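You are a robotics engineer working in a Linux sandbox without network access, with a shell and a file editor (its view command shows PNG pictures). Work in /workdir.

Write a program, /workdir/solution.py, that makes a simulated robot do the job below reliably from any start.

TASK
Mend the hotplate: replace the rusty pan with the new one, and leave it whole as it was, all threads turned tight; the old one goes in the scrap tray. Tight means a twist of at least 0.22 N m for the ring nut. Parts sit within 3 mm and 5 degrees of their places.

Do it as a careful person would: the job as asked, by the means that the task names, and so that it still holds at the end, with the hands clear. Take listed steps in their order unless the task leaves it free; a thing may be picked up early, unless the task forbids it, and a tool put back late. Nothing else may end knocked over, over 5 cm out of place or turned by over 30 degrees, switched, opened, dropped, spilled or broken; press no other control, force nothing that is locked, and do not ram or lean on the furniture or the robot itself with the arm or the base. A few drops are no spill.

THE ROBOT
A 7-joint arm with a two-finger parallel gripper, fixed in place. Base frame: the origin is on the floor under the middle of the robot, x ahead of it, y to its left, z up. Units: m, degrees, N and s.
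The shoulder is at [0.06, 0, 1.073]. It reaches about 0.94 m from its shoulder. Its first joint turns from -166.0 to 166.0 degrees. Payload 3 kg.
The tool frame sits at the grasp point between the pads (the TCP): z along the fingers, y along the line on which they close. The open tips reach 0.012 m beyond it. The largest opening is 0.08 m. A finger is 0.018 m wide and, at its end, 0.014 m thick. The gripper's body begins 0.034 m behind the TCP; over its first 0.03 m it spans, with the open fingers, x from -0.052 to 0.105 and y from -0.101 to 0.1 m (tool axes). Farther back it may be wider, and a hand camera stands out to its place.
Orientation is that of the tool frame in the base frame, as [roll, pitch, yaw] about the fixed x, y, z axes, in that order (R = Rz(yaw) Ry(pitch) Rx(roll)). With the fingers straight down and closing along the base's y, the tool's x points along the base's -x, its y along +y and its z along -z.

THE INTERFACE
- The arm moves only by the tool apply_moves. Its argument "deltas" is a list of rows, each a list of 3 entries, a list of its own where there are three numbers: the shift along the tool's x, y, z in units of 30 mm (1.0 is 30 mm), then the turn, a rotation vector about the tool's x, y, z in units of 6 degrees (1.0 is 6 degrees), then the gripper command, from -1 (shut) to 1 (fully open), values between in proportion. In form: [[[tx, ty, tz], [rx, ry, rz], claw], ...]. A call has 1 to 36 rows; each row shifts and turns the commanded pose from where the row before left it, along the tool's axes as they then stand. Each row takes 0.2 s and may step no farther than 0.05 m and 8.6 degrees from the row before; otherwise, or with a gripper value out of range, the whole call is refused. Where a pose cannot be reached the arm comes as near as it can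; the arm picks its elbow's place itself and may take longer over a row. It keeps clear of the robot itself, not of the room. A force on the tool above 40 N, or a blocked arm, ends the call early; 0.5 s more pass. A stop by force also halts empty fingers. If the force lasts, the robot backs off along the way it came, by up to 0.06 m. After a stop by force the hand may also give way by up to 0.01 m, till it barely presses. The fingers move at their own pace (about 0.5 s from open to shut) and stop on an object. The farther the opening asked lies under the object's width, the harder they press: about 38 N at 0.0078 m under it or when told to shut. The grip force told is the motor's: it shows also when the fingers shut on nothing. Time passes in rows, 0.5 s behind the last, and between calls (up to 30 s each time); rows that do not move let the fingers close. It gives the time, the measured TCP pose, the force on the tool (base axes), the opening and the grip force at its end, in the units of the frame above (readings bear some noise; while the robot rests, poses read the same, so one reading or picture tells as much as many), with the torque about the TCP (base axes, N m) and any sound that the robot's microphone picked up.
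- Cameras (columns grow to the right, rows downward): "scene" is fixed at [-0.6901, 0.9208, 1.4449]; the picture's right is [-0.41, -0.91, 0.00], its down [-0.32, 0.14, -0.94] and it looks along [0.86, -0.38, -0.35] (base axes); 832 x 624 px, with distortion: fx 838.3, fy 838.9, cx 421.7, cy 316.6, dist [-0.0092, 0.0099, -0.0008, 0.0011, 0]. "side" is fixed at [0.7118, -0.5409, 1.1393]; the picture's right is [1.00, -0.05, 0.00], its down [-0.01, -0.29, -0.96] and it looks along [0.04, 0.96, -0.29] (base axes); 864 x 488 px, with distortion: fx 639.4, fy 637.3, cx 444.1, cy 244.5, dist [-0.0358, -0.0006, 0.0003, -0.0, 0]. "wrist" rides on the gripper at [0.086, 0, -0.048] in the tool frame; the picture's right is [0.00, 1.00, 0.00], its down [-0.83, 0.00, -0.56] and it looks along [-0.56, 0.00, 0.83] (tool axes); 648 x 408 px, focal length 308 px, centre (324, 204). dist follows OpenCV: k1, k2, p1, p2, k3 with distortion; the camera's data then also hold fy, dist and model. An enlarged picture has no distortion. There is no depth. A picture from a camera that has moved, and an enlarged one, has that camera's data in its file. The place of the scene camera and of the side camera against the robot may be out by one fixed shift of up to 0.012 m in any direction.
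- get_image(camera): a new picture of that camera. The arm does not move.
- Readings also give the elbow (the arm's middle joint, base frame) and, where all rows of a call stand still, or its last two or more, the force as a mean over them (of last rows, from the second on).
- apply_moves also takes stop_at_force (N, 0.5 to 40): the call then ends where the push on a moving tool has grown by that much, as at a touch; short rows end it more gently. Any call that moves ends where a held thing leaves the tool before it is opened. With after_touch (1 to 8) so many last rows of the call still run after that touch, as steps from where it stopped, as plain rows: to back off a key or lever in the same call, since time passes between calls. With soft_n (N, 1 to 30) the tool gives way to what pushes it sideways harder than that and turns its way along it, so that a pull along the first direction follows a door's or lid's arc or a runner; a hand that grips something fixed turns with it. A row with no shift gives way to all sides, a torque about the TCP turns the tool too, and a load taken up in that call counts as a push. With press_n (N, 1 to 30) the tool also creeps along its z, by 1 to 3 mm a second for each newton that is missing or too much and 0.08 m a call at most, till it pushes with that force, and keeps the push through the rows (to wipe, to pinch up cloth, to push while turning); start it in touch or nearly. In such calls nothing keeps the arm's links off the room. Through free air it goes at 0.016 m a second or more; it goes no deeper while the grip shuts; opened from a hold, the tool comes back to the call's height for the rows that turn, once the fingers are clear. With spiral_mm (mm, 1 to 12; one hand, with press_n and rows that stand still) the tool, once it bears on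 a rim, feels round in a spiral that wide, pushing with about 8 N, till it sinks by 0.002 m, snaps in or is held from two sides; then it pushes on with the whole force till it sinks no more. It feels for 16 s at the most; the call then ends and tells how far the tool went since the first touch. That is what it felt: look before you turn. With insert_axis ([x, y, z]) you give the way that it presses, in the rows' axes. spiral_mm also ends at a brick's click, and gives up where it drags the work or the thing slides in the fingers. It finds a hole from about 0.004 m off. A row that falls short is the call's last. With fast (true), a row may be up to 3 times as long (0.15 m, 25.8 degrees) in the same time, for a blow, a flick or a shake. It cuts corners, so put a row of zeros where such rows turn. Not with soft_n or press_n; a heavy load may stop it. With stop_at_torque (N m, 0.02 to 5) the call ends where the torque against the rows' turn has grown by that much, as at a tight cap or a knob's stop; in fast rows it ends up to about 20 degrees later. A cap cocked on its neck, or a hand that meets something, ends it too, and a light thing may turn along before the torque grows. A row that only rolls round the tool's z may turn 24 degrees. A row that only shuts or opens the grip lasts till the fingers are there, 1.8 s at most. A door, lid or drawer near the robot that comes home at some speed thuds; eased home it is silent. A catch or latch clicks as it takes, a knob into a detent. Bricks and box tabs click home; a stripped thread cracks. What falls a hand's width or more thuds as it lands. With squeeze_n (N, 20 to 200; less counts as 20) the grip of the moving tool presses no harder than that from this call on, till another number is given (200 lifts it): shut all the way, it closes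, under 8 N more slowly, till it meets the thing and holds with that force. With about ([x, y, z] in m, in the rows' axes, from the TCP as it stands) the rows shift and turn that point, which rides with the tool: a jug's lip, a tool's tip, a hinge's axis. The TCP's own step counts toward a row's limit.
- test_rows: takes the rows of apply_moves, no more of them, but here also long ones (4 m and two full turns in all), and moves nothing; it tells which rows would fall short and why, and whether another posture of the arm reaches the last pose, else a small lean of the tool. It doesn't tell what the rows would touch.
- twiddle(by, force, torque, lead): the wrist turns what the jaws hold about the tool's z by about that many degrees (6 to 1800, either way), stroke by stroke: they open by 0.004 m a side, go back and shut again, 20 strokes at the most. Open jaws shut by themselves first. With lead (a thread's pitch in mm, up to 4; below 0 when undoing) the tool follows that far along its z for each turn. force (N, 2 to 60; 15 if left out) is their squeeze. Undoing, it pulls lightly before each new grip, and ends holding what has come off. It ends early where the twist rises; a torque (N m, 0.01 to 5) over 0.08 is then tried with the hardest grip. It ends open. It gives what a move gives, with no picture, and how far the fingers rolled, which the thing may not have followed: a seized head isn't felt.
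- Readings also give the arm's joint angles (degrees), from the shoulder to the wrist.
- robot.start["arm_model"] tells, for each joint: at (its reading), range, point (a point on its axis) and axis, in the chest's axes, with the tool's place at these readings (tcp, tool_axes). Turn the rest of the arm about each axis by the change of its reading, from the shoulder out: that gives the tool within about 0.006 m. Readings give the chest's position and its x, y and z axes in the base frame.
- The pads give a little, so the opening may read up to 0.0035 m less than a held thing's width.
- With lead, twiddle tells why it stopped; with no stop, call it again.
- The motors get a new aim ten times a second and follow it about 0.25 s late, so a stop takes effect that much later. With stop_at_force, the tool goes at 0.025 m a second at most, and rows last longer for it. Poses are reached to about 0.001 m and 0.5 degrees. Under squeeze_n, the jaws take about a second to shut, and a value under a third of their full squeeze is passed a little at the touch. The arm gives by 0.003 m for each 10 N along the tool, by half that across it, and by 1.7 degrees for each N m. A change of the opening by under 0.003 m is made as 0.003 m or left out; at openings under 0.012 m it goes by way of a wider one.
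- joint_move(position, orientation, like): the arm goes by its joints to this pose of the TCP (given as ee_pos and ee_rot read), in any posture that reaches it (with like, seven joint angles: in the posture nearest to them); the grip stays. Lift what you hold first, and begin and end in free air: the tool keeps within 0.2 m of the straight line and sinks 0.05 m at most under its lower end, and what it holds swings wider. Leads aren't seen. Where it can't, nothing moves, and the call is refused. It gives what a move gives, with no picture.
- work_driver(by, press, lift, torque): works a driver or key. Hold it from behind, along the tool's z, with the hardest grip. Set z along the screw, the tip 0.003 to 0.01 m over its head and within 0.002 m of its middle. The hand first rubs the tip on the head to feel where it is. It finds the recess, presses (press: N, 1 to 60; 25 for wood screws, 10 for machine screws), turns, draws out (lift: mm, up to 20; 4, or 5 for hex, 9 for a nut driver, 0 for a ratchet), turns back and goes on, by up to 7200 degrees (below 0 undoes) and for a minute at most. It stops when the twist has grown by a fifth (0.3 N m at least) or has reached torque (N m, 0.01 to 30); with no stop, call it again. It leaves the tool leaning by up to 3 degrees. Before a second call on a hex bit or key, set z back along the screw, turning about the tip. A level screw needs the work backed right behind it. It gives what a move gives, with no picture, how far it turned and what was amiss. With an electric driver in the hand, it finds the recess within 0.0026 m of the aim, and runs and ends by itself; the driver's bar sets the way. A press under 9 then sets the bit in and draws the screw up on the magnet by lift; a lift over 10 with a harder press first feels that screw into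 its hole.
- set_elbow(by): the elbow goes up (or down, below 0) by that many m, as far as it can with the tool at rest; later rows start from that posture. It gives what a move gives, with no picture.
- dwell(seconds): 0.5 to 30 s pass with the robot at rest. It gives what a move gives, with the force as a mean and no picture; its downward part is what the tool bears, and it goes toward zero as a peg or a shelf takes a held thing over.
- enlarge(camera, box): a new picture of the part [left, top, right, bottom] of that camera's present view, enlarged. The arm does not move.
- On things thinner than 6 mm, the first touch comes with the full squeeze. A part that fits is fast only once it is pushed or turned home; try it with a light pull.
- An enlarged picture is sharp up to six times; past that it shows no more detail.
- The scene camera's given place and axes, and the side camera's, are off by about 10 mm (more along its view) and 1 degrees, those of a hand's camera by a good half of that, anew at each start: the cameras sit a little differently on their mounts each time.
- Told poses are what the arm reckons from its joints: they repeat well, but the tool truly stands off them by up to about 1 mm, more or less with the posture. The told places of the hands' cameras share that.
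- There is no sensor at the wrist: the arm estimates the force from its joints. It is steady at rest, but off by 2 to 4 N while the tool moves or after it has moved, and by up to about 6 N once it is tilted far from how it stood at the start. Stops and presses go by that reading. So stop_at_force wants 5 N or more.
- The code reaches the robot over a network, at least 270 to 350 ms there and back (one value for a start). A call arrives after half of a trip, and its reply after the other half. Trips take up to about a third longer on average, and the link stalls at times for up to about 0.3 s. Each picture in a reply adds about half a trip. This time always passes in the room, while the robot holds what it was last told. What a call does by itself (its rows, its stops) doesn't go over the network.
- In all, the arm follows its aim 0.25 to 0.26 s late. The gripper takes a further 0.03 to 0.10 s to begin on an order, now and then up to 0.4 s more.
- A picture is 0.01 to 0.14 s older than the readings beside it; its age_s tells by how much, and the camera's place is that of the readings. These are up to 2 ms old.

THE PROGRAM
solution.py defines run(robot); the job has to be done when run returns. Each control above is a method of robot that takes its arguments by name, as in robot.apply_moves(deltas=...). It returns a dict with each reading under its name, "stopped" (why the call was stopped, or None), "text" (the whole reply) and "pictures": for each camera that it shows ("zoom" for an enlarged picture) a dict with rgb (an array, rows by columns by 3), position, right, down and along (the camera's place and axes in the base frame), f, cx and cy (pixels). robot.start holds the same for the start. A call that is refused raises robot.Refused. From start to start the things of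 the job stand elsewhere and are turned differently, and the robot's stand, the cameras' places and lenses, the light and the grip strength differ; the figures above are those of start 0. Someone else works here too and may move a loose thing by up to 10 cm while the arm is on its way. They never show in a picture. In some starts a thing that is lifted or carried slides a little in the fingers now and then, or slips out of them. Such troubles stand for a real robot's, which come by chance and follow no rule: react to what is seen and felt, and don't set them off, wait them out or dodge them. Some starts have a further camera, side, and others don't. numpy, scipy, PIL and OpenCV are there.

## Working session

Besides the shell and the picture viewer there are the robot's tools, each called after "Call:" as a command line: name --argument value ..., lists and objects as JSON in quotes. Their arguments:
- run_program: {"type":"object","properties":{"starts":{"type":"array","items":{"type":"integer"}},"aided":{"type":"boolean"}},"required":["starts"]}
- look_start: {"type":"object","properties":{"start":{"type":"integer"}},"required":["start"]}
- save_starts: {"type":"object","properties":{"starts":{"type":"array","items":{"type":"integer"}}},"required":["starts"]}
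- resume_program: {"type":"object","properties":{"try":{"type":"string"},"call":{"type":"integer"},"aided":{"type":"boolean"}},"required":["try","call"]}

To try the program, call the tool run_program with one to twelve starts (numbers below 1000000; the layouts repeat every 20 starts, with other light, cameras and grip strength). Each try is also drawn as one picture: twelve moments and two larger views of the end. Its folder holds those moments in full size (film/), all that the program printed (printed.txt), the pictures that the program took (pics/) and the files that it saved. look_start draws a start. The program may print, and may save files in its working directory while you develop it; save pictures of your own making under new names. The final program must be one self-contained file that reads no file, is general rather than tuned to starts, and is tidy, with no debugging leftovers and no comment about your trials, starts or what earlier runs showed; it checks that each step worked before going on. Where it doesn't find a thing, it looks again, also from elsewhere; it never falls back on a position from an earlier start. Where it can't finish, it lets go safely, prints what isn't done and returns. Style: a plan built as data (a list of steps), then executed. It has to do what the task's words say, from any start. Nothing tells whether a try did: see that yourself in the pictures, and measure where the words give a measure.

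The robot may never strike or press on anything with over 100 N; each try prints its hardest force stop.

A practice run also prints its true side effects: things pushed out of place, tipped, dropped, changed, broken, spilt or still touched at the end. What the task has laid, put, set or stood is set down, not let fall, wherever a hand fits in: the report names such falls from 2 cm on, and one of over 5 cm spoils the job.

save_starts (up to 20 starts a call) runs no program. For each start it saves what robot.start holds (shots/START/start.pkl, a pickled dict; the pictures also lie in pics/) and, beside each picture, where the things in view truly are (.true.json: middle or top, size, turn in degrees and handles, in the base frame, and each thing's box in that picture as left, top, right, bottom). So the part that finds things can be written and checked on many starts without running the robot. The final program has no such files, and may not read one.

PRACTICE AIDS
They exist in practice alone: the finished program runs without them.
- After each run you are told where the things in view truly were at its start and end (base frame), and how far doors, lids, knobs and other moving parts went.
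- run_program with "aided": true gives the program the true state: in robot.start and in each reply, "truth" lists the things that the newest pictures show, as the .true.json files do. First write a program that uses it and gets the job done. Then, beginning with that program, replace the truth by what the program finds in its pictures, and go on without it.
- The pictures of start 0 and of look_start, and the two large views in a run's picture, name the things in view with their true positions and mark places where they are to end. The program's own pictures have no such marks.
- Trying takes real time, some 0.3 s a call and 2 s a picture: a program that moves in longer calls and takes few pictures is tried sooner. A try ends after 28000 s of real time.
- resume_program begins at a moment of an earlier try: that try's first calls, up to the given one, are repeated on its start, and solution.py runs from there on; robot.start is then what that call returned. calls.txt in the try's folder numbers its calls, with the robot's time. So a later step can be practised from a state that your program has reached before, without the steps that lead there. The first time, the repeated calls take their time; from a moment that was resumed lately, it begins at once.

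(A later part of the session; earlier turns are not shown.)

Call:
resume_program --try "016_start0" --call 93 --aided true

```text
start 0: the program ran to its end; ended at 369 s after 81 calls; force stops 0; side effects: none; picture: runs/018_start0/film.png
truly, at the start (base frame, m): hotplate middle [0.669, 0.31, 0.793], turned -49.0 degrees; new pan middle [0.817, 0.157, 0.756], turned -93.0 degrees; flame crown middle [0.67, 0.311, 0.839], turned -49.0 degrees; burner cap middle [0.67, 0.311, 0.85], turned -49.0 degrees; pot grate middle [0.67, 0.311, 0.844], turned -49.0 degrees; ring nut middle [0.67, 0.311, 0.821], turned -49.0 degrees; rusty pan middle [0.67, 0.311, 0.819], turned -49.0 degrees; scrap tray top [0.562, 0.497, 0.751], turned -48.0 degrees
truly, at the end (base frame, m): hotplate middle [0.67, 0.31, 0.793], turned -49.0 degrees; new pan middle [0.817, 0.157, 0.756], turned -93.0 degrees; flame crown middle [0.471, 0.428, 0.757], turned -37.0 degrees; burner cap middle [0.829, 0.044, 0.755], turned -123.0 degrees; pot grate middle [0.425, 0.657, 0.769], turned 42.0 degrees; ring nut middle [0.671, 0.311, 0.825], turned 131.0 degrees; rusty pan middle [0.671, 0.311, 0.819], turned -49.0 degrees; scrap tray top [0.563, 0.497, 0.751], turned -48.0 degrees; maple pastry board middle [0.716, 0.34, 0.741], turned -48.0 degrees; scrap tray middle [0.563, 0.497, 0.759], turned -48.0 degrees; green cutting board middle [0.774, 0.406, 0.59], turned -45.0 degrees
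.1  0.   0.6] 135 [-3.3, 2.2, -1.1] [-0.01, -0.28, -0.07] 0.0366 
grip [-0.3 -0.7  0.1] -45 [2.1, -0.4, -0.2] [0.01, 0.08, -0.18] 0.0366 
 turn [-1.1 -0.3  0.8] 135 [-2.2, 3.7, -2.7] [-0.72, 0.07, -0.16] 0.0366 
grip [-0.2 -0.9  0.7] -45 [2.1, 0.4, 1.7] [-0.05, 0.19, -0.21] 0.0366 
 turn [-1.3 -0.2  1.2] 135 [-1.0, 2.6, -2.0] [-0.35, 0.25, -0.24] 0.0366 
grip [ 0.  -0.9  0.6] -45 [0.4, -1.3, 0.4] [0.17, -0.02, -0.11] 0.0366 
 turn [-1.  -0.3  1.6] 135 [-4.5, 0.9, -0.2] [-0.02, -0.26, -0.1] 0.0366 
grip [ 0.4 -0.8  1.3] -45 [0.0, -0.5, -0.2] [0.08, 0.06, -0.11] 0.0366 
 turn [0.2 0.1 1.5] 15 [-0.3, 1.3, -2.9] [0.12, -0.09, -0.08] 0.0366 
 turn [-0.6  0.5  2. ] 75 [-1.8, 0.8, -2.8] [0.22, -0.17, -0.14] 0.0366 
 turn [-1.1 -0.1  2.1] 135 [-2.2, -0.7, -2.9] [0.33, -0.02, -0.2] 0.0366 
 pull True [-1.1 -0.2  2.1] 135 [-1.5, 0.1, -5.1] [0.32, -0.03, -0.19] 0.0366 
[('ring nut', [0.671, 0.311, 0.825], -48.0, 0), ('hotplate', [0.67, 0.31, 0.793], -49.0, 0)]
grip [ 0.3 -0.7  1.1] -45 [1.0, 0.6, -0.3] [-0.05, 0.24, -0.28] 0.0366 
 turn [ 0.1 -0.6  2.8] 15 [-0.3, -0.5, -1.0] [-0.11, 0.08, -0.1] 0.0366 
 turn [-0.2 -0.2  2.9] 74 [1.4, 0.1, -1.2] [0.35, 0.18, -0.11] 0.0366 
 turn [-0.3 -0.1  2.2] 135 [-2.8, 0.2, -0.9] [0.04, 0.0, -0.21] 0.0366 
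 pull True [-0.5 -0.3  3.3] 135 [-2.9, 1.0, -3.0] [0.05, 0.0, -0.31] 0.0366 
[('ring nut', [0.671, 0.31, 0.828], 132.0, 1), ('hotplate', [0.67, 0.31, 0.793], -49.0, 0)]
grip [-0.2 -0.5  1.7] -45 [1.0, -0.6, -0.5] [0.06, 0.03, -0.37] 0.0366 
 turn [-0.3 -0.6  3.1] 15 [-0.7, 0.8, 0.1] [0.04, 0.09, -0.14] 0.0366 
 turn [-0.1 -0.5  2.8] 75 [0.2, -1.2, -1.4] [0.05, -0.08, -0.16] 0.0366 
 turn [-0.2 -0.7  2.6] 135 [-0.1, 0.7, 0.0] [0.11, 0.05, -0.17] 0.0366 
 pull True [ 0.1 -0.4  5. ] 135 [0.5, -0.2, -0.2] [0.15, 0.13, -0.22] 0.0366 
[('ring nut', [0.671, 0.31, 0.828], -49.0, 1), ('hotplate', [0.67, 0.31, 0.793], -49.0, 0)]
grip [ 0.1 -0.5  1.8] -45 [1.4, 0.7, -1.1] [-0.11, 0.2, -0.2] 0.0366 
 turn [ 0.4 -0.2  3.5] 14 [0.2, -0.4, -1.5] [0.14, -0.09, -0.17] 0.0366 
 turn [ 0.1 -0.1  3.6] 74 [0.1, -0.5, -0.4] [0.08, -0.04, -0.25] 0.0366 
 turn [-0.2 -0.3  3.2] 135 [0.5, -0.1, -2.8] [0.09, -0.13, -0.2] 0.0366 
 pull True [-0.1 -0.4  5.4] 135 [0.3, -0.5, -3.1] [0.18, 0.06, -0.32] 0.0366 
[('ring nut', [0.671, 0.31, 0.829], 131.0, 1), ('hotplate', [0.67, 0.31, 0.793], -49.0, 0)]
up [ 0.1 -0.4 27.3] 135 [-0.1, 0.9, 0.3] [-0.12, 0.0, -0.22] 0.0503 
[('ring nut', [0.671, 0.311, 0.825], 131.0, 0), ('hotplate', [0.67, 0.31, 0.793], -49.0, 0)]
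```

Call:
resume_program --try "016_start12" --call 86 --aided true

```text
start 12: the program ran to its end; ended at 360 s after 81 calls; force stops 0; side effects: none; picture: runs/019_start12/film.png
truly, at the start (base frame, m): hotplate middle [0.722, 0.45, 0.793], turned -38.0 degrees; new pan middle [0.838, 0.27, 0.756], turned 122.0 degrees; flame crown middle [0.723, 0.451, 0.839], turned -38.0 degrees; burner cap middle [0.723, 0.451, 0.85], turned -38.0 degrees; pot grate middle [0.723, 0.451, 0.844], turned -38.0 degrees; ring nut middle [0.723, 0.451, 0.821], turned -38.0 degrees; rusty pan middle [0.723, 0.451, 0.819], turned -38.0 degrees; scrap tray top [0.543, 0.573, 0.751], turned -43.0 degrees; scrap tray middle [0.543, 0.573, 0.759], turned -43.0 degrees
truly, at the end (base frame, m): hotplate middle [0.723, 0.45, 0.793], turned -38.0 degrees; new pan middle [0.839, 0.27, 0.756], turned 122.0 degrees; flame crown middle [0.498, 0.459, 0.757], turned 137.0 degrees; burner cap middle [0.835, 0.159, 0.755], turned -13.0 degrees; pot grate middle [0.393, 0.721, 0.769], turned 47.0 degrees; ring nut middle [0.723, 0.451, 0.825], turned 140.0 degrees; rusty pan middle [0.723, 0.451, 0.819], turned -38.0 degrees; scrap tray top [0.543, 0.573, 0.751], turned -43.0 degrees; maple pastry board middle [0.71, 0.43, 0.741], turned -43.0 degrees; scrap tray middle [0.543, 0.573, 0.759], turned -43.0 degrees; leaflet middle [1.089, 0.553, 0.868], turned -48.0 degrees
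29, 0.14] 0.0365 
 turn [-1.1 -0.2  0.8] 135 [-10.0, -3.5, 2.8] [0.24, -0.21, -0.02] 0.0365 
grip [-0.1 -0.1  0.3] -45 [-1.5, -1.3, 1.9] [0.25, -0.06, 0.06] 0.0365 
 turn [-1.4 -0.1  0.9] 135 [-11.4, -6.3, -1.0] [-0.06, -0.02, -0.06] 0.0365 
grip [ 0.1 -0.2  0.6] -45 [-2.1, -1.7, 1.1] [0.02, -0.07, 0.05] 0.0365 
 turn [-0.5  0.5  1.3] 135 [-8.2, -0.5, -2.3] [-0.23, -0.12, 0.06] 0.0365 
grip [0.2 0.3 0.9] -45 [-0.9, 0.8, 1.5] [-0.13, -0.03, 0.08] 0.0365 
 turn [0.  0.4 1.5] 135 [-0.9, -0.8, -1.6] [-0.05, -0.08, 0.15] 0.0365 
grip [0.3 0.2 1.1] -45 [0.2, 2.2, 1.3] [-0.18, -0.16, 0.05] 0.0365 
 turn [0.4 0.2 1.3] 15 [0.4, 0.0, -1.6] [-0.09, 0.11, 0.11] 0.0365 
 turn [0.1 0.3 1.5] 75 [-1.0, 1.8, -4.1] [-0.23, -0.02, 0.02] 0.0365 
 turn [-0.1  0.1  1.8] 135 [-0.8, -0.2, -1.2] [0.04, -0.04, 0.06] 0.0365 
 pull True [-0.1  0.1  1.8] 135 [-1.1, -0.7, -5.8] [0.07, -0.06, 0.06] 0.0365 
[('ring nut', [0.723, 0.451, 0.825], -41.0, 0), ('hotplate', [0.723, 0.45, 0.793], -38.0, 0)]
grip [ 0.  -0.2  1.7] -45 [0.0, 0.5, 0.2] [-0.09, 0.09, 0.06] 0.0365 
 turn [ 0.2 -0.4  3.6] 14 [-0.5, 2.7, 0.5] [-0.41, 0.03, 0.13] 0.0365 
 turn [-0.2 -0.3  3.3] 74 [-0.4, 0.0, -0.6] [-0.05, 0.02, 0.07] 0.0365 
 turn [-0.1 -0.1  3.6] 135 [1.2, 1.0, -0.7] [-0.21, 0.18, 0.01] 0.0365 
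 pull True [ 0.3 -0.2  4.1] 135 [0.8, 0.7, -0.7] [-0.19, 0.13, 0.01] 0.0365 
[('ring nut', [0.723, 0.451, 0.828], 139.0, 0), ('hotplate', [0.723, 0.45, 0.793], -38.0, 0)]
grip [0.1 0.  1.7] -46 [-1.5, 0.9, 0.7] [-0.22, -0.25, 0.04] 0.0365 
 turn [0.  0.2 3.2] 15 [0.4, 0.0, 0.2] [-0.14, 0.08, 0.09] 0.0365 
 turn [-0.2  0.   3.2] 74 [-0.9, 1.4, 1.0] [-0.19, -0.1, 0.04] 0.0365 
 turn [0.1 0.  3.5] 134 [-1.9, 1.1, -0.6] [-0.18, -0.09, 0.02] 0.0365 
 pull True [0.2 0.1 5.4] 134 [-1.0, 0.9, -1.0] [-0.19, -0.1, 0.03] 0.0365 
[('ring nut', [0.724, 0.451, 0.829], -41.0, 0), ('hotplate', [0.723, 0.45, 0.793], -38.0, 0)]
grip [-0.2  0.2  1.7] -46 [0.5, 0.2, -0.3] [-0.07, 0.13, 0.18] 0.0365 
 turn [0.4 0.1 4. ] 14 [-1.2, -0.1, -0.9] [-0.02, 0.0, 0.12] 0.0365 
 turn [0.3 0.1 3.7] 74 [-1.6, -1.0, -0.3] [-0.05, -0.08, 0.12] 0.0365 
 turn [0.2 0.3 3.2] 134 [-0.5, 0.3, -1.0] [-0.04, -0.08, 0.12] 0.0365 
 pull True [0.4 0.4 5. ] 134 [-1.2, 0.2, -1.0] [-0.08, -0.05, 0.09] 0.0365 
[('ring nut', [0.723, 0.451, 0.829], 139.0, 0), ('hotplate', [0.723, 0.45, 0.793], -38.0, 0)]
up [ 0.3  0.3 27. ] 135 [-0.3, 2.1, 0.1] [-0.35, 0.01, 0.1] 0.0506 
[('ring nut', [0.723, 0.451, 0.825], 140.0, 0), ('hotplate', [0.723, 0.45, 0.793], -38.0, 0)]
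```

```bash
cd /workdir && ls && ls src aided runs && wc -l src/*.py aided/*.py && cat mka.sh && cat dev.py
```

```text
aided
ba0.py
chk.py
dev.py
lib0.py
mka.sh
mont.py
ortho.py
pics
runs
shots
solution.py
src
start0
summ.py
t1.py
t2.py
tile.py
truth.py
aided:
f_look.py

runs:
002_start0
003_start0
004_start0
005_start0
006_start0
007_start0
008_start0
009_start0
010_start0
010_start1
010_start2
010_start3
010_start4
010_start5
010_start6
010_start7
010_start8
010_start9
011_start10
011_start11
011_start12
011_start13
011_start14
011_start15
011_start16
011_start17
011_start18
011_start19
012_start0
012_start12
013_start0
014_start0
015_start0
016_start0
016_start12
016_start4
016_start7
017_start0
018_start0
019_start12

src:
a_geometry.py
b_shapes.py
b_things.py
c_vision.py
d_arm.py
e_bench.py
g_job.py
   87 src/a_geometry.py
   71 src/b_shapes.py
   60 src/b_things.py
  138 src/c_vision.py
   98 src/d_arm.py
  135 src/e_bench.py
  169 src/g_job.py
  113 aided/f_look.py
  871 total
cat src/a_*.py src/b_*.py src/d_*.py src/e_*.py aided/f_look.py src/g_*.py > solution.py; python -c "import solution"
import pickle,glob,sys,time
import numpy as np, cv2
from scipy.spatial.transform import Rotation
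def source(names):
    return ''.join(open('/workdir/src/'+n).read() for n in names)
def loadsrc(g,upto='z'):
    import os
    for n in sorted(os.listdir('/workdir/src')):
        if n.endswith('.py') and n[0]<=upto: exec(compile(open('/workdir/src/'+n).read(),n,'exec'),g)
def rdir(i): return '/workdir/runs/%s_start%d'%('010' if i<10 else '011',i)
def load(f): return pickle.load(open(f,'rb'))
FLIP=np.diag([-1.,1,-1,1])
def handof(d):
    T=np.eye(4); T[:3,:3]=Rotation.from_euler('xyz',d['ee_rot'],degrees=True).as_matrix(); T[:3,3]=d['ee_pos']; return T@FLIP
def camof(d):
    T=np.eye(4); T[:3,:3]=np.array([d['right'],d['down'],d['along']]).T; T[:3,3]=d['position']
    u,_,v=np.linalg.svd(T[:3,:3]); T[:3,:3]=u@v; return T
NOM=np.eye(4); NOM[:3,:3]=Rotation.from_euler('xyz',[-34.25,0,90],degrees=True).as_matrix(); NOM[:3,3]=[0.086,0,-0.0475]; NOM=FLIP@NOM
def truth(i):
    T={}
    for f in glob.glob(rdir(i)+'/*.pkl'):
        for t in load(f)['truth'] or []:
            if 'centre' in t: T[t['name']]=t
    return T
def draw(g,eye,view,things,scale=2,which=None,reach=2,hand=None):
    im=cv2.resize(np.uint8(view.image[:,:,::-1].clip(0,255)),None,fx=scale,fy=scale,interpolation=cv2.INTER_CUBIC)
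    keep=view.hand
    if hand is not None: view.hand=hand
    sc=eye.scene(view,things); view.hand=keep
    for t in which or sc:
        seen=eye.outline(view,t,sc)
        if not len(seen): continue
        P=g['transform'](sc[t],t.shape.points[seen]); px=view.project(P)
        n=view.across(P,t.shape.tangents[seen]@sc[t][:3,:3].T); o,s=view.edges(px,n,reach)
        for p,oo,ss in zip(px,o,s):
            col=(0,255,0) if abs(oo)<0.3*reach and ss>0.15 else (0,255,255) if abs(oo)<0.6*reach and ss>0.15 else (0,0,255)
            cv2.circle(im,tuple(np.int32(((p+0.5)*scale-0.5)*16)),16,col,-1,cv2.LINE_AA,4)
    return im
def montage(ims,cols,out,w=None):
    h0,w0=ims[0].shape[:2]
    ims=[cv2.resize(i,(w or w0,int(h0*(w or w0)/w0)),interpolation=cv2.INTER_AREA) for i in ims]
    while len(ims)%cols: ims.append(np.zeros_like(ims[0]))
    cv2.imwrite(out,np.vstack([np.hstack(ims[i:i+cols]) for i in range(0,len(ims),cols)]))
class FakeRobot:
    def __init__(s,i): s.start=load('/workdir/shots/%d/start.pkl'%i)
def true_pose(g,t):
    return g['upright']((t['centre'][0],t['centre'][1],t['foot_top_z'][0]),t['yaw'])
```

```bash
cd /workdir && cat src/a_geometry.py src/b_shapes.py src/b_things.py
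```

```text
"""Mends the hotplate: strips the burner, scraps the rusty pan, fits the new one, builds it all up again.

Everything is found with the hand camera, by fitting the outlines of the things' shapes to its pictures.
Poses are 4 x 4 matrices in the base frame. A thing's own frame sits under its middle, with z up.
The hand's frame is the tool frame turned over: z runs up the fingers, and the camera stands at -x.
"""
import itertools

import cv2
import numpy as np
from numpy.linalg import inv, norm
from scipy.spatial.transform import Rotation

MM = 0.001
UP = np.array([0.0, 0.0, 1.0])


# ------------------------------------------------------------------------------------------ frames

def frame(position=(0, 0, 0), turn=(0, 0, 0)):
    """A pose from a position and a rotation vector in degrees."""
    pose = np.eye(4)
    pose[:3, :3] = Rotation.from_rotvec(np.radians(turn)).as_matrix()
    pose[:3, 3] = position
    return pose


def upright(position=(0, 0, 0), yaw=0.0):
    return frame(position, (0, 0, yaw))


def raised(pose, height):
    return frame(height * UP) @ pose


def transform(pose, points):
    return points @ pose[:3, :3].T + pose[:3, 3]


def place_of(pose):
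    return pose[:3, 3]


def yaw_of(pose):
    return np.degrees(np.arctan2(pose[1, 0] - pose[0, 1], pose[0, 0] + pose[1, 1]))


def turn_of(pose):
    return np.degrees(Rotation.from_matrix(pose[:3, :3]).as_rotvec())


def lean_of(pose):
    """The turn that is left of a pose once its yaw is taken out."""
    return turn_of(upright(yaw=-yaw_of(pose)) @ pose)


def tilt_of(pose):
    return norm(lean_of(pose))


def heading(yaw):
    return np.array([np.cos(np.radians(yaw)), np.sin(np.radians(yaw)), 0.0])


def bearing(vector):
    return np.degrees(np.arctan2(vector[1], vector[0]))


def wrapped(angle, period=360.0):
    return (angle + period / 2) % period - period / 2


def unit(vectors):
    return vectors / np.maximum(norm(vectors, axis=-1, keepdims=True), 1e-12)


def lattice(*axes):
    """All combinations of the values on the axes, one to a row."""
    return np.stack(np.meshgrid(*axes, indexing="ij"), axis=-1).reshape(-1, len(axes))


def around(half, step):
    """Values a step apart from -half to half."""
    count = int(round(half / step))
    return step * np.arange(-count, count + 1)


# ------------------------------------------------------------------------------------------ shapes

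class Sweep:
    """A profile of (radius, height) in mm, from the underside outward and up, swept round z.

    A hollow profile is a closed loop; another one is shut at both ends. stretch draws the circles out
    to rounded rectangles. creases are the numbers of the profile's points that show as lines.
    """

    def __init__(self, profile, creases=(), hollow=False, stretch=(0, 0), at=(0, 0, 0), yaw=0, sides=32):
        angle = (np.arange(sides) + 0.5) * 2 * np.pi / sides
        spokes = np.stack([np.cos(angle), np.sin(angle), 0 * angle], axis=1) / np.cos(np.pi / sides / 1.2)
        rings = [np.sign(spokes) * (*stretch, 0) + radius * spokes + height * UP for radius, height in profile]
        ends = (rings[-1], rings[0]) if hollow else (rings[0] * UP, rings[-1] * UP)
        self.rings = transform(upright(yaw=yaw), MM * (np.array([ends[0], *rings, ends[1]]) + at))
        self.creases = np.isin(np.arange(len(profile)), creases)


class Shape:
    """The triangles of some sweeps, and points along their edges with the normals of the faces to both sides.

    lines, in mm, stand in for the edges where only these are well defined.
    """

    def __init__(self, sweeps, spacing=2.5 * MM, lines=()):
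        triangles, edges = [], []
        for sweep in sweeps:
            ring, beside = sweep.rings, np.roll(sweep.rings, -1, axis=1)
            normal = unit(np.cross(beside[:-1] - ring[1:], beside[1:] - ring[:-1]))
            triangles += [np.stack(corners, axis=2).reshape(-1, 3, 3)
                          for corners in ((ring[:-1], beside[:-1], beside[1:]), (ring[:-1], beside[1:], ring[1:]))]
            crease = np.broadcast_to(sweep.creases[:, None, None], ring[1:-1].shape)
            edges += [np.stack(edge, axis=2).reshape(-1, 5, 3) for edge in (
                (ring[1:-1], beside[1:-1], normal[:-1], normal[1:], crease),
                (ring[2:], ring[1:-1], np.roll(normal[1:], 1, axis=1), normal[1:], 0 * normal[1:]))]
        if lines:
            edges = [[(MM * np.array(start), MM * np.array(end), UP, UP, np.ones(3)) for start, end in lines]]
        self.triangles = np.concatenate(triangles)
        start, end, first, second, crease = np.concatenate(edges).transpose(1, 0, 2)
        convex = np.sum(np.cross(second, first) * unit(end - start), axis=1) > 0.01
        counts = np.ceil(norm(end - start, axis=1) / spacing).astype(int) * (convex | (crease[:, 0] > 0))
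        edge = np.repeat(np.arange(len(counts)), counts)
        share = np.concatenate([(np.arange(count) + 0.5) / count for count in counts if count])
        self.points = start[edge] + share[:, None] * (end - start)[edge]
        self.tangents = unit(end - start)[edge]
        self.normals = np.stack([first[edge], second[edge]])
        self.crease = crease[edge, 0] > 0

    def contour(self, eye):
        """Which edge points lie on the silhouette or on a crease that faces the eye."""
        first, second = np.sum(self.normals * (eye - self.points), axis=2) > 0
        return (first != second) | (self.crease & first)


QUARTERS = (0, 90, 180, 270)
PAN_SHAPE = Shape([Sweep([(12, 0), (50, 0), (62, 18), (59, 18), (47.7, 3), (12, 3)], (2, 3, 4, 5), True, sides=48)])
NUT_SHAPE = Shape([Sweep([(11.3, 0), (18.3, 0), (18.3, 15.3), (17.6, 16), (11.3, 16)], (3, 4), True)], 1.5 * MM)
CROWN_SHAPE = Shape([Sweep([(12, 0), (18, 0), (18, 4), (26, 4), (26, 20), (19, 20), (16, 17), (16, 10), (12, 10)], (4, 5, 8), True)], 2 * MM)
CAP_SHAPE = Shape([Sweep([(15, 0), (15, 7), (27.5, 7), (27.5, 15), (10, 16)], (3,))], 2 * MM)
GRATE_SHAPE = Shape(
    [Sweep([(80, 20), (88, 20), (88, 26), (80, 26)], (), True, sides=48)]
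    + [Sweep([(4.5, 0), (4.5, 55)], at=(84, 0, 0), yaw=yaw, sides=12) for yaw in QUARTERS]
    + [Sweep([(0, 55), (0, 68)], stretch=(34, 4), at=(54, 0, 0), yaw=yaw, sides=4) for yaw in QUARTERS])
BODY_SHAPE = Shape(
    [Sweep([(6, 0), (6, 60), (3, 63)], stretch=(99, 94), sides=12),
     Sweep([(11, 63), (11, 91), (9, 93), (6.5, 93)], (2, 3))]
    + [Sweep([(7.5, 63), (10.5, 63), (10.5, 70), (7.5, 70)], (2, 3), True, at=(84, 0, 0), yaw=yaw + 45, sides=16) for yaw in QUARTERS])
FINGER_SHAPE = Shape(
    [Sweep([(0, -11), (0, 8)], stretch=(9, 7), at=(0, 7, 0), sides=4),
     Sweep([(0, 8), (8, 34)], stretch=(10, 6), at=(0, 14, 0), sides=4)], 0.5 * MM,
    [line for x in (-9, 9) for line in (((x, 9, -8), (x, 9, 5)), ((x, 14, -8), (x, 14, 5)), ((x, 2, -11), (x, 13, -11)))])


# ------------------------------------------------------------------------------------------ things

class Thing:
    """Something on the bench. Its bulk is an upright block of this size with rounded corners, in mm."""

    def __init__(self, name, shape, size, corner=0.0, wall=None):
        self.name, self.shape, self.pose = name, shape, np.eye(4)
        self.half, self.height = MM * np.array(size[:2]) / 2, MM * size[2]
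        self.corner, self.wall = MM * corner, wall and MM * wall

    @property
    def top(self):
        return self.pose[2, 3] + self.height + self.half[0] * np.sin(np.radians(tilt_of(self.pose)))

    def outside(self, points):
        """How far the points lie outside the block, seen from above."""
        level = upright(place_of(self.pose), yaw_of(self.pose))
        beyond = abs(transform(inv(level), points)[..., :2]) - self.half + self.corner
        return norm(np.maximum(beyond, 0), axis=-1) + np.minimum(beyond.max(axis=-1), 0) - self.corner

    def clearance(self, points):
        """How far the points keep from the thing; heights are known better, so they count double."""
        outside = self.outside(points)
        if self.wall:
            outside = np.maximum(outside, -outside - self.wall)
        return np.maximum(outside, 2 * (points[..., 2] - self.top))


class Part(Thing):
    """A round thing that the hand moves.

    seat is its height in mm over the hotplate's foot; grips are poses of the hand in its frame;
    width is the opening in mm that holds it, and opening the one that takes it in.
    """

    def __init__(self, name, shape, diameter, height, seat, grips, width, opening, period=None, feet=None):
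        super().__init__(name, shape, (diameter, diameter, height), diameter / 2)
        self.seat, self.grips, self.width, self.opening = MM * seat, grips, MM * width, MM * opening
        self.period = period
        self.feet = MM * np.array(feet or [diameter / 2 * heading(yaw) for yaw in range(0, 360, 45)])


WALL_SLANT = 33.7
WALL_PINCH = frame((0, 0, -7.5 * MM))


def round_grips(height):
    return [upright(height * MM * UP, yaw) for yaw in range(0, 360, 15)]


def wall_grips():
    """Pinches of a pan's slanting wall, the hand leaning outward; the nearer to the slant the better."""
    return [upright(yaw=yaw) @ frame(MM * np.array([58, 0, 14.3]), (0, lean, 0)) @ upright(yaw=side) @ inv(WALL_PINCH)
            for lean in (31, 22, 14, 6) for yaw in range(0, 360, 15) for side in (90, -90)]


def arm_grips():
    return [upright(yaw=yaw) @ frame(MM * np.array([-36, 0, 62.5])) for yaw in QUARTERS]
```

```bash
cd /workdir && cat src/c_vision.py src/d_arm.py
```

```text
# ------------------------------------------------------------------------------------------ vision

FIXED = (0, 0, 0, 0, 0, 0)
VIEW_SPREAD = (0.3, 0.3, 0.3, 0.05, 0.05, 0.05)
CLEAR_EDGE, FAINT_EDGE = 0.6, 0.15


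class View:
    """A picture of the hand camera, with the hand's pose and opening."""

    def __init__(self, picture, hand, gap):
        self.image = cv2.GaussianBlur(np.float32(picture["rgb"]), (0, 0), 0.6)
        self.focal = picture["f"]
        self.centre = np.array([picture["cx"], picture["cy"]])
        self.hand, self.gap = hand, gap

    def project(self, points):
        return self.focal * points[..., :2] / np.maximum(points[..., 2:], 0.01) + self.centre

    def holds(self, pixels, margin=4):
        return np.all((pixels > margin) & (pixels < np.array(self.image.shape[1::-1]) - 1 - margin), axis=-1)

    def across(self, points, tangents):
        """The unit normals, in the picture, of edges through these points."""
        along = unit(self.project(points + 1e-5 * tangents) - self.project(points))
        return along[..., ::-1] * (-1, 1)

    def colours(self, pixels):
        pixels = np.float32(pixels)
        return cv2.remap(self.image, pixels[..., 0], pixels[..., 1], cv2.INTER_LINEAR, borderMode=cv2.BORDER_REPLICATE)

    def edges(self, pixels, normals, reach):
        """For each pixel, the offset along its normal to the likeliest edge within reach, and that edge's strength."""
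        steps = around(reach + 1.5, 0.5)
        line = pixels[:, None] + steps[:, None] * normals[:, None]
        profile = np.mean([self.colours(line + side * normals[:, None, ::-1] * (-1, 1)) for side in (-1.5, 0, 1.5)], axis=0)
        profile = np.sqrt(profile + 10)
        slope = norm(profile[:, 2:] - profile[:, :-2], axis=2)
        before, here, after = slope[:, :-2], slope[:, 1:-1], slope[:, 2:]
        peaks = here * (here >= before) * (here > after)
        best = np.argmax(np.sqrt(peaks) * np.exp(-(steps[2:-2] / reach) ** 2), axis=1)
        before, here, after, strength = (part[np.arange(len(best)), best] for part in (before, here, after, peaks))
        fine = 0.25 * (after - before) / np.maximum(2 * here - before - after, 1e-6)
        return steps[2:-2][best] + np.clip(fine, -0.25, 0.25), strength


def hidden(points, triangles):
    """Which points lie behind one of the triangles; all in the camera's frame."""
    a, b, c = np.float32(triangles).transpose(1, 0, 2)
    normal = unit(np.cross(b - a, c - a))
    offset = np.sum(normal * a, axis=1)
    facing = offset < 0
    rays = np.float32(points).T
    covered = normal[facing] @ rays < offset[facing, None] - 0.4 * MM
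    for start, end in ((a, b), (b, c), (c, a)):
        covered &= np.cross(start[facing], end[facing]) @ rays <= 0
    return covered.any(axis=0)


class Eye:
    """Finds things in views, and knows where the camera sits on the hand."""

    def __init__(self, mount):
        self.mount = mount
        self.fingers = (Thing("left finger", FINGER_SHAPE, (18, 14, 20)), Thing("right finger", FINGER_SHAPE, (18, 14, 20)))

    def scene(self, view, things):
        """The poses of the things and the fingers in the camera's frame."""
        poses = {thing: inv(view.hand @ self.mount) @ thing.pose for thing in things}
        for finger, yaw in zip(self.fingers, (0, 180)):
            poses[finger] = inv(self.mount) @ upright(yaw=yaw) @ frame((0, view.gap / 2, 0))
        return poses

    @staticmethod
    def outline(view, thing, scene, most=400):
        """The numbers of the thing's edge points that the view shows."""
        shape, pose = thing.shape, scene[thing]
        seen = np.flatnonzero(shape.contour(place_of(inv(pose))) & view.holds(view.project(transform(pose, shape.points))))
        seen = seen[::1 + len(seen) // most]
        triangles = np.concatenate([transform(at, other.shape.triangles) for other, at in scene.items()])
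        return seen[~hidden(transform(pose, shape.points[seen]), triangles)]

    def fit(self, views, things, spreads, reaches, mount_spread=FIXED):
        """Moves the things in spreads, and the mount, till their outlines lie on the edges in the views.

        A spread says how far a pose may be off, as three shifts in mm and three turns in degrees.
        Gives for each thing the share of its outline that has an edge under it.
        """
        free = list(spreads)
        scales = np.array([*spreads.values(), mount_spread] + [VIEW_SPREAD if len(views) > 1 else FIXED] * len(views), float)
        scales = scales * np.repeat([MM, np.radians(1)], 3)
        poses, mount, hands = [thing.pose for thing in free], self.mount, [view.hand for view in views]
        unknown = np.zeros(scales.size)
        for reach in reaches:
            matches = []
            for number, view in enumerate(views):
                scene = self.scene(view, things)
                for slot, thing in enumerate(free):
                    seen = self.outline(view, thing, scene)
                    if len(seen):
                        points = transform(scene[thing], thing.shape.points[seen])
                        normals = view.across(points, thing.shape.tangents[seen] @ scene[thing][:3, :3].T)
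                        offsets, strengths = view.edges(view.project(points), normals, reach)
                        matches.append((number, slot, seen, view.project(points) + offsets[:, None] * normals, normals, strengths))
            for _ in range(3):
                matrix, vector, hits = np.eye(scales.size), unknown.copy(), {thing: [] for thing in free}
                for number, slot, seen, pixels, normals, strengths in matches:
                    view, thing = views[number], free[slot]
                    pose, local = self.scene(view, [thing])[thing], thing.shape.points[seen]
                    points = transform(pose, local)
                    errors = np.sum((view.project(points) - pixels) * normals, axis=1)
                    pull = np.column_stack([normals, -np.sum(normals * points[:, :2], axis=1) / points[:, 2]]) * view.focal / points[:, 2:]
                    slopes = np.zeros((len(seen), *scales.shape))
                    slopes[:, slot] = twist(local, pull @ pose[:3, :3])
                    slopes[:, len(free)] = -twist(points, pull)
                    if thing not in self.fingers:
                        slopes[:, len(free) + 1 + number] = -twist(transform(self.mount, points), pull @ self.mount[:3, :3].T)
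                    slopes = (slopes * scales).reshape(len(seen), -1)
                    weights = np.minimum(strengths / CLEAR_EDGE, 1) ** 2 / (1 + (errors / (0.3 * reach)) ** 2) ** 2
                    matrix += slopes.T @ (slopes * weights[:, None])
                    vector += slopes.T @ (errors * weights)
                    hits[thing] += list((abs(errors) < 0.6 * reach) & (strengths > FAINT_EDGE))
                unknown -= np.linalg.solve(matrix, vector)
                steps = [frame(step[:3], np.degrees(step[3:])) for step in unknown.reshape(-1, 6) * scales]
                for thing, pose, step in zip(free, poses, steps):
                    thing.pose = pose @ step
                self.mount = mount @ steps[len(free)]
                for view, hand, step in zip(views, hands, steps[len(free) + 1:]):
                    view.hand = hand @ step
        self.last = (matches, [v.hand for v in views], matrix, scales)
        for view, hand in zip(views, hands):
            view.hand = hand
        return {thing: sum(found) / max(len(found), 20) for thing, found in hits.items()}


def twist(points, pull):
    """How errors that grow along pull at these points grow with a small shift and turn of their frame."""
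    return np.column_stack([pull, np.cross(points, pull)])


# ------------------------------------------------------------------------------------------ arm

FLIP = np.diag([-1.0, 1.0, -1.0, 1.0])
FULL_OPENING = 0.08
WRIST_HEIGHT, WRIST_OFFSET, ARM_LENGTH = 0.207, 0.088, 0.7175
ROLL_MIDDLE, ROLL_PLAY = 45.0, 145.0
TOUCH_N, BUMP_N = 6, 12


class Trouble(Exception):
    """A step went wrong; it may be tried again."""


class Arm:
    """Moves the hand along straight lines. hand is the measured pose, and aim the commanded one."""

    def __init__(self, robot):
        self.robot = robot
        self.shoulder = np.add(robot.start["chest position"], robot.start["arm_model"]["point"][1])
        self.note(robot.start)
        self.aim, self.claw = self.hand, 1.0

    def note(self, reading):
        tool = frame(reading["ee_pos"])
        tool[:3, :3] = Rotation.from_euler("xyz", reading["ee_rot"], degrees=True).as_matrix()
        self.hand, self.gap, self.joints = tool @ FLIP, reading["finger_gap"], reading["joint angles"]
        return reading

    def bearing(self, pose):
        return bearing(place_of(pose) - self.shoulder)

    def roll(self, pose):
        """The hand's yaw against the arm's bearing, counted the way that the last joint can give it."""
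        return wrapped(yaw_of(pose) - self.bearing(pose) - ROLL_MIDDLE) + ROLL_MIDDLE

    def slack(self, pose):
        """How much farther the arm could stretch with the hand at this pose."""
        wrist = transform(inv(pose), self.shoulder) - WRIST_HEIGHT * UP
        return ARM_LENGTH - np.hypot(norm(wrist[:2]) - WRIST_OFFSET, wrist[2])

    def reaches(self, pose):
        return self.slack(pose) > 0 and abs(self.roll(pose) - ROLL_MIDDLE) < ROLL_PLAY

    def drawn_in(self, pose, slack=0.0):
        """The pose, drawn toward the shoulder as far as is needed to reach it."""
        while self.slack(pose) < slack:
            pose = frame(-MM * heading(self.bearing(pose))) @ pose
        return pose

    def move(self, goal, stride=0.03, guard=None, free=True, **limits):
        """Goes to the goal, or till the tool meets a force of guard, and tells if it got there.

        A free hand starts from where it is measured to be, which makes up for its lag; a bound one from its aim.
        """
        start = self.hand if free else self.aim
        by_joints = self.joints[0] + self.joints[2] - self.joints[6]
        begin, end = (np.array([*place_of(pose), yaw, *lean_of(pose)]) for pose, yaw in (
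            (start, by_joints + wrapped(yaw_of(start) - by_joints)), (goal, self.bearing(goal) + self.roll(goal))))
        change = end - begin
        count = max(norm(change[:3]) / stride, (abs(change[3]) + norm(change[4:])) / 5)
        shares = np.linspace(0, 1, int(count) + 2)
        if guard is None:
            shares = (1 - np.cos(np.pi * shares)) / 2
        poses = [upright(at[:3], at[3]) @ frame(turn=at[4:]) @ FLIP for at in begin + shares[:, None] * change]
        steps = [inv(before) @ after for before, after in zip(poses, poses[1:])]
        rows = [[list(place_of(step) / 0.03), list(turn_of(step) / 6), self.claw] for step in steps]
        if guard is not None:
            limits["stop_at_force"] = guard
        for first in range(0, len(rows), 36):
            if self.note(self.robot.apply_moves(deltas=rows[first:first + 36], **limits))["stopped"]:
                self.aim = self.hand
                return False
        self.aim = goal
        return True

    def go(self, goal, stride=0.03):
        """A move through free air."""
        for _ in range(3):
            if not self.move(goal, stride):
                raise Trouble("the arm was stopped on its way")
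            if norm(place_of(self.hand) - place_of(goal)) < 6 * MM:
                return
        raise Trouble("the arm did not get where it was sent")

    def open_to(self, gap):
        self.claw = float(np.clip(2 * gap / FULL_OPENING - 1, -1, 1))
        self.note(self.robot.apply_moves(deltas=[[[0, 0, 0], [0, 0, 0], self.claw]]))

    def rest(self):
        self.note(self.robot.dwell(seconds=0.5))

    def twiddle(self, **how):
        reading = self.note(self.robot.twiddle(**how))
        self.aim = self.hand
        self.claw = -1.0 if reading["finger_force"] > 5 else 2 * self.gap / FULL_OPENING - 1
        return reading
```

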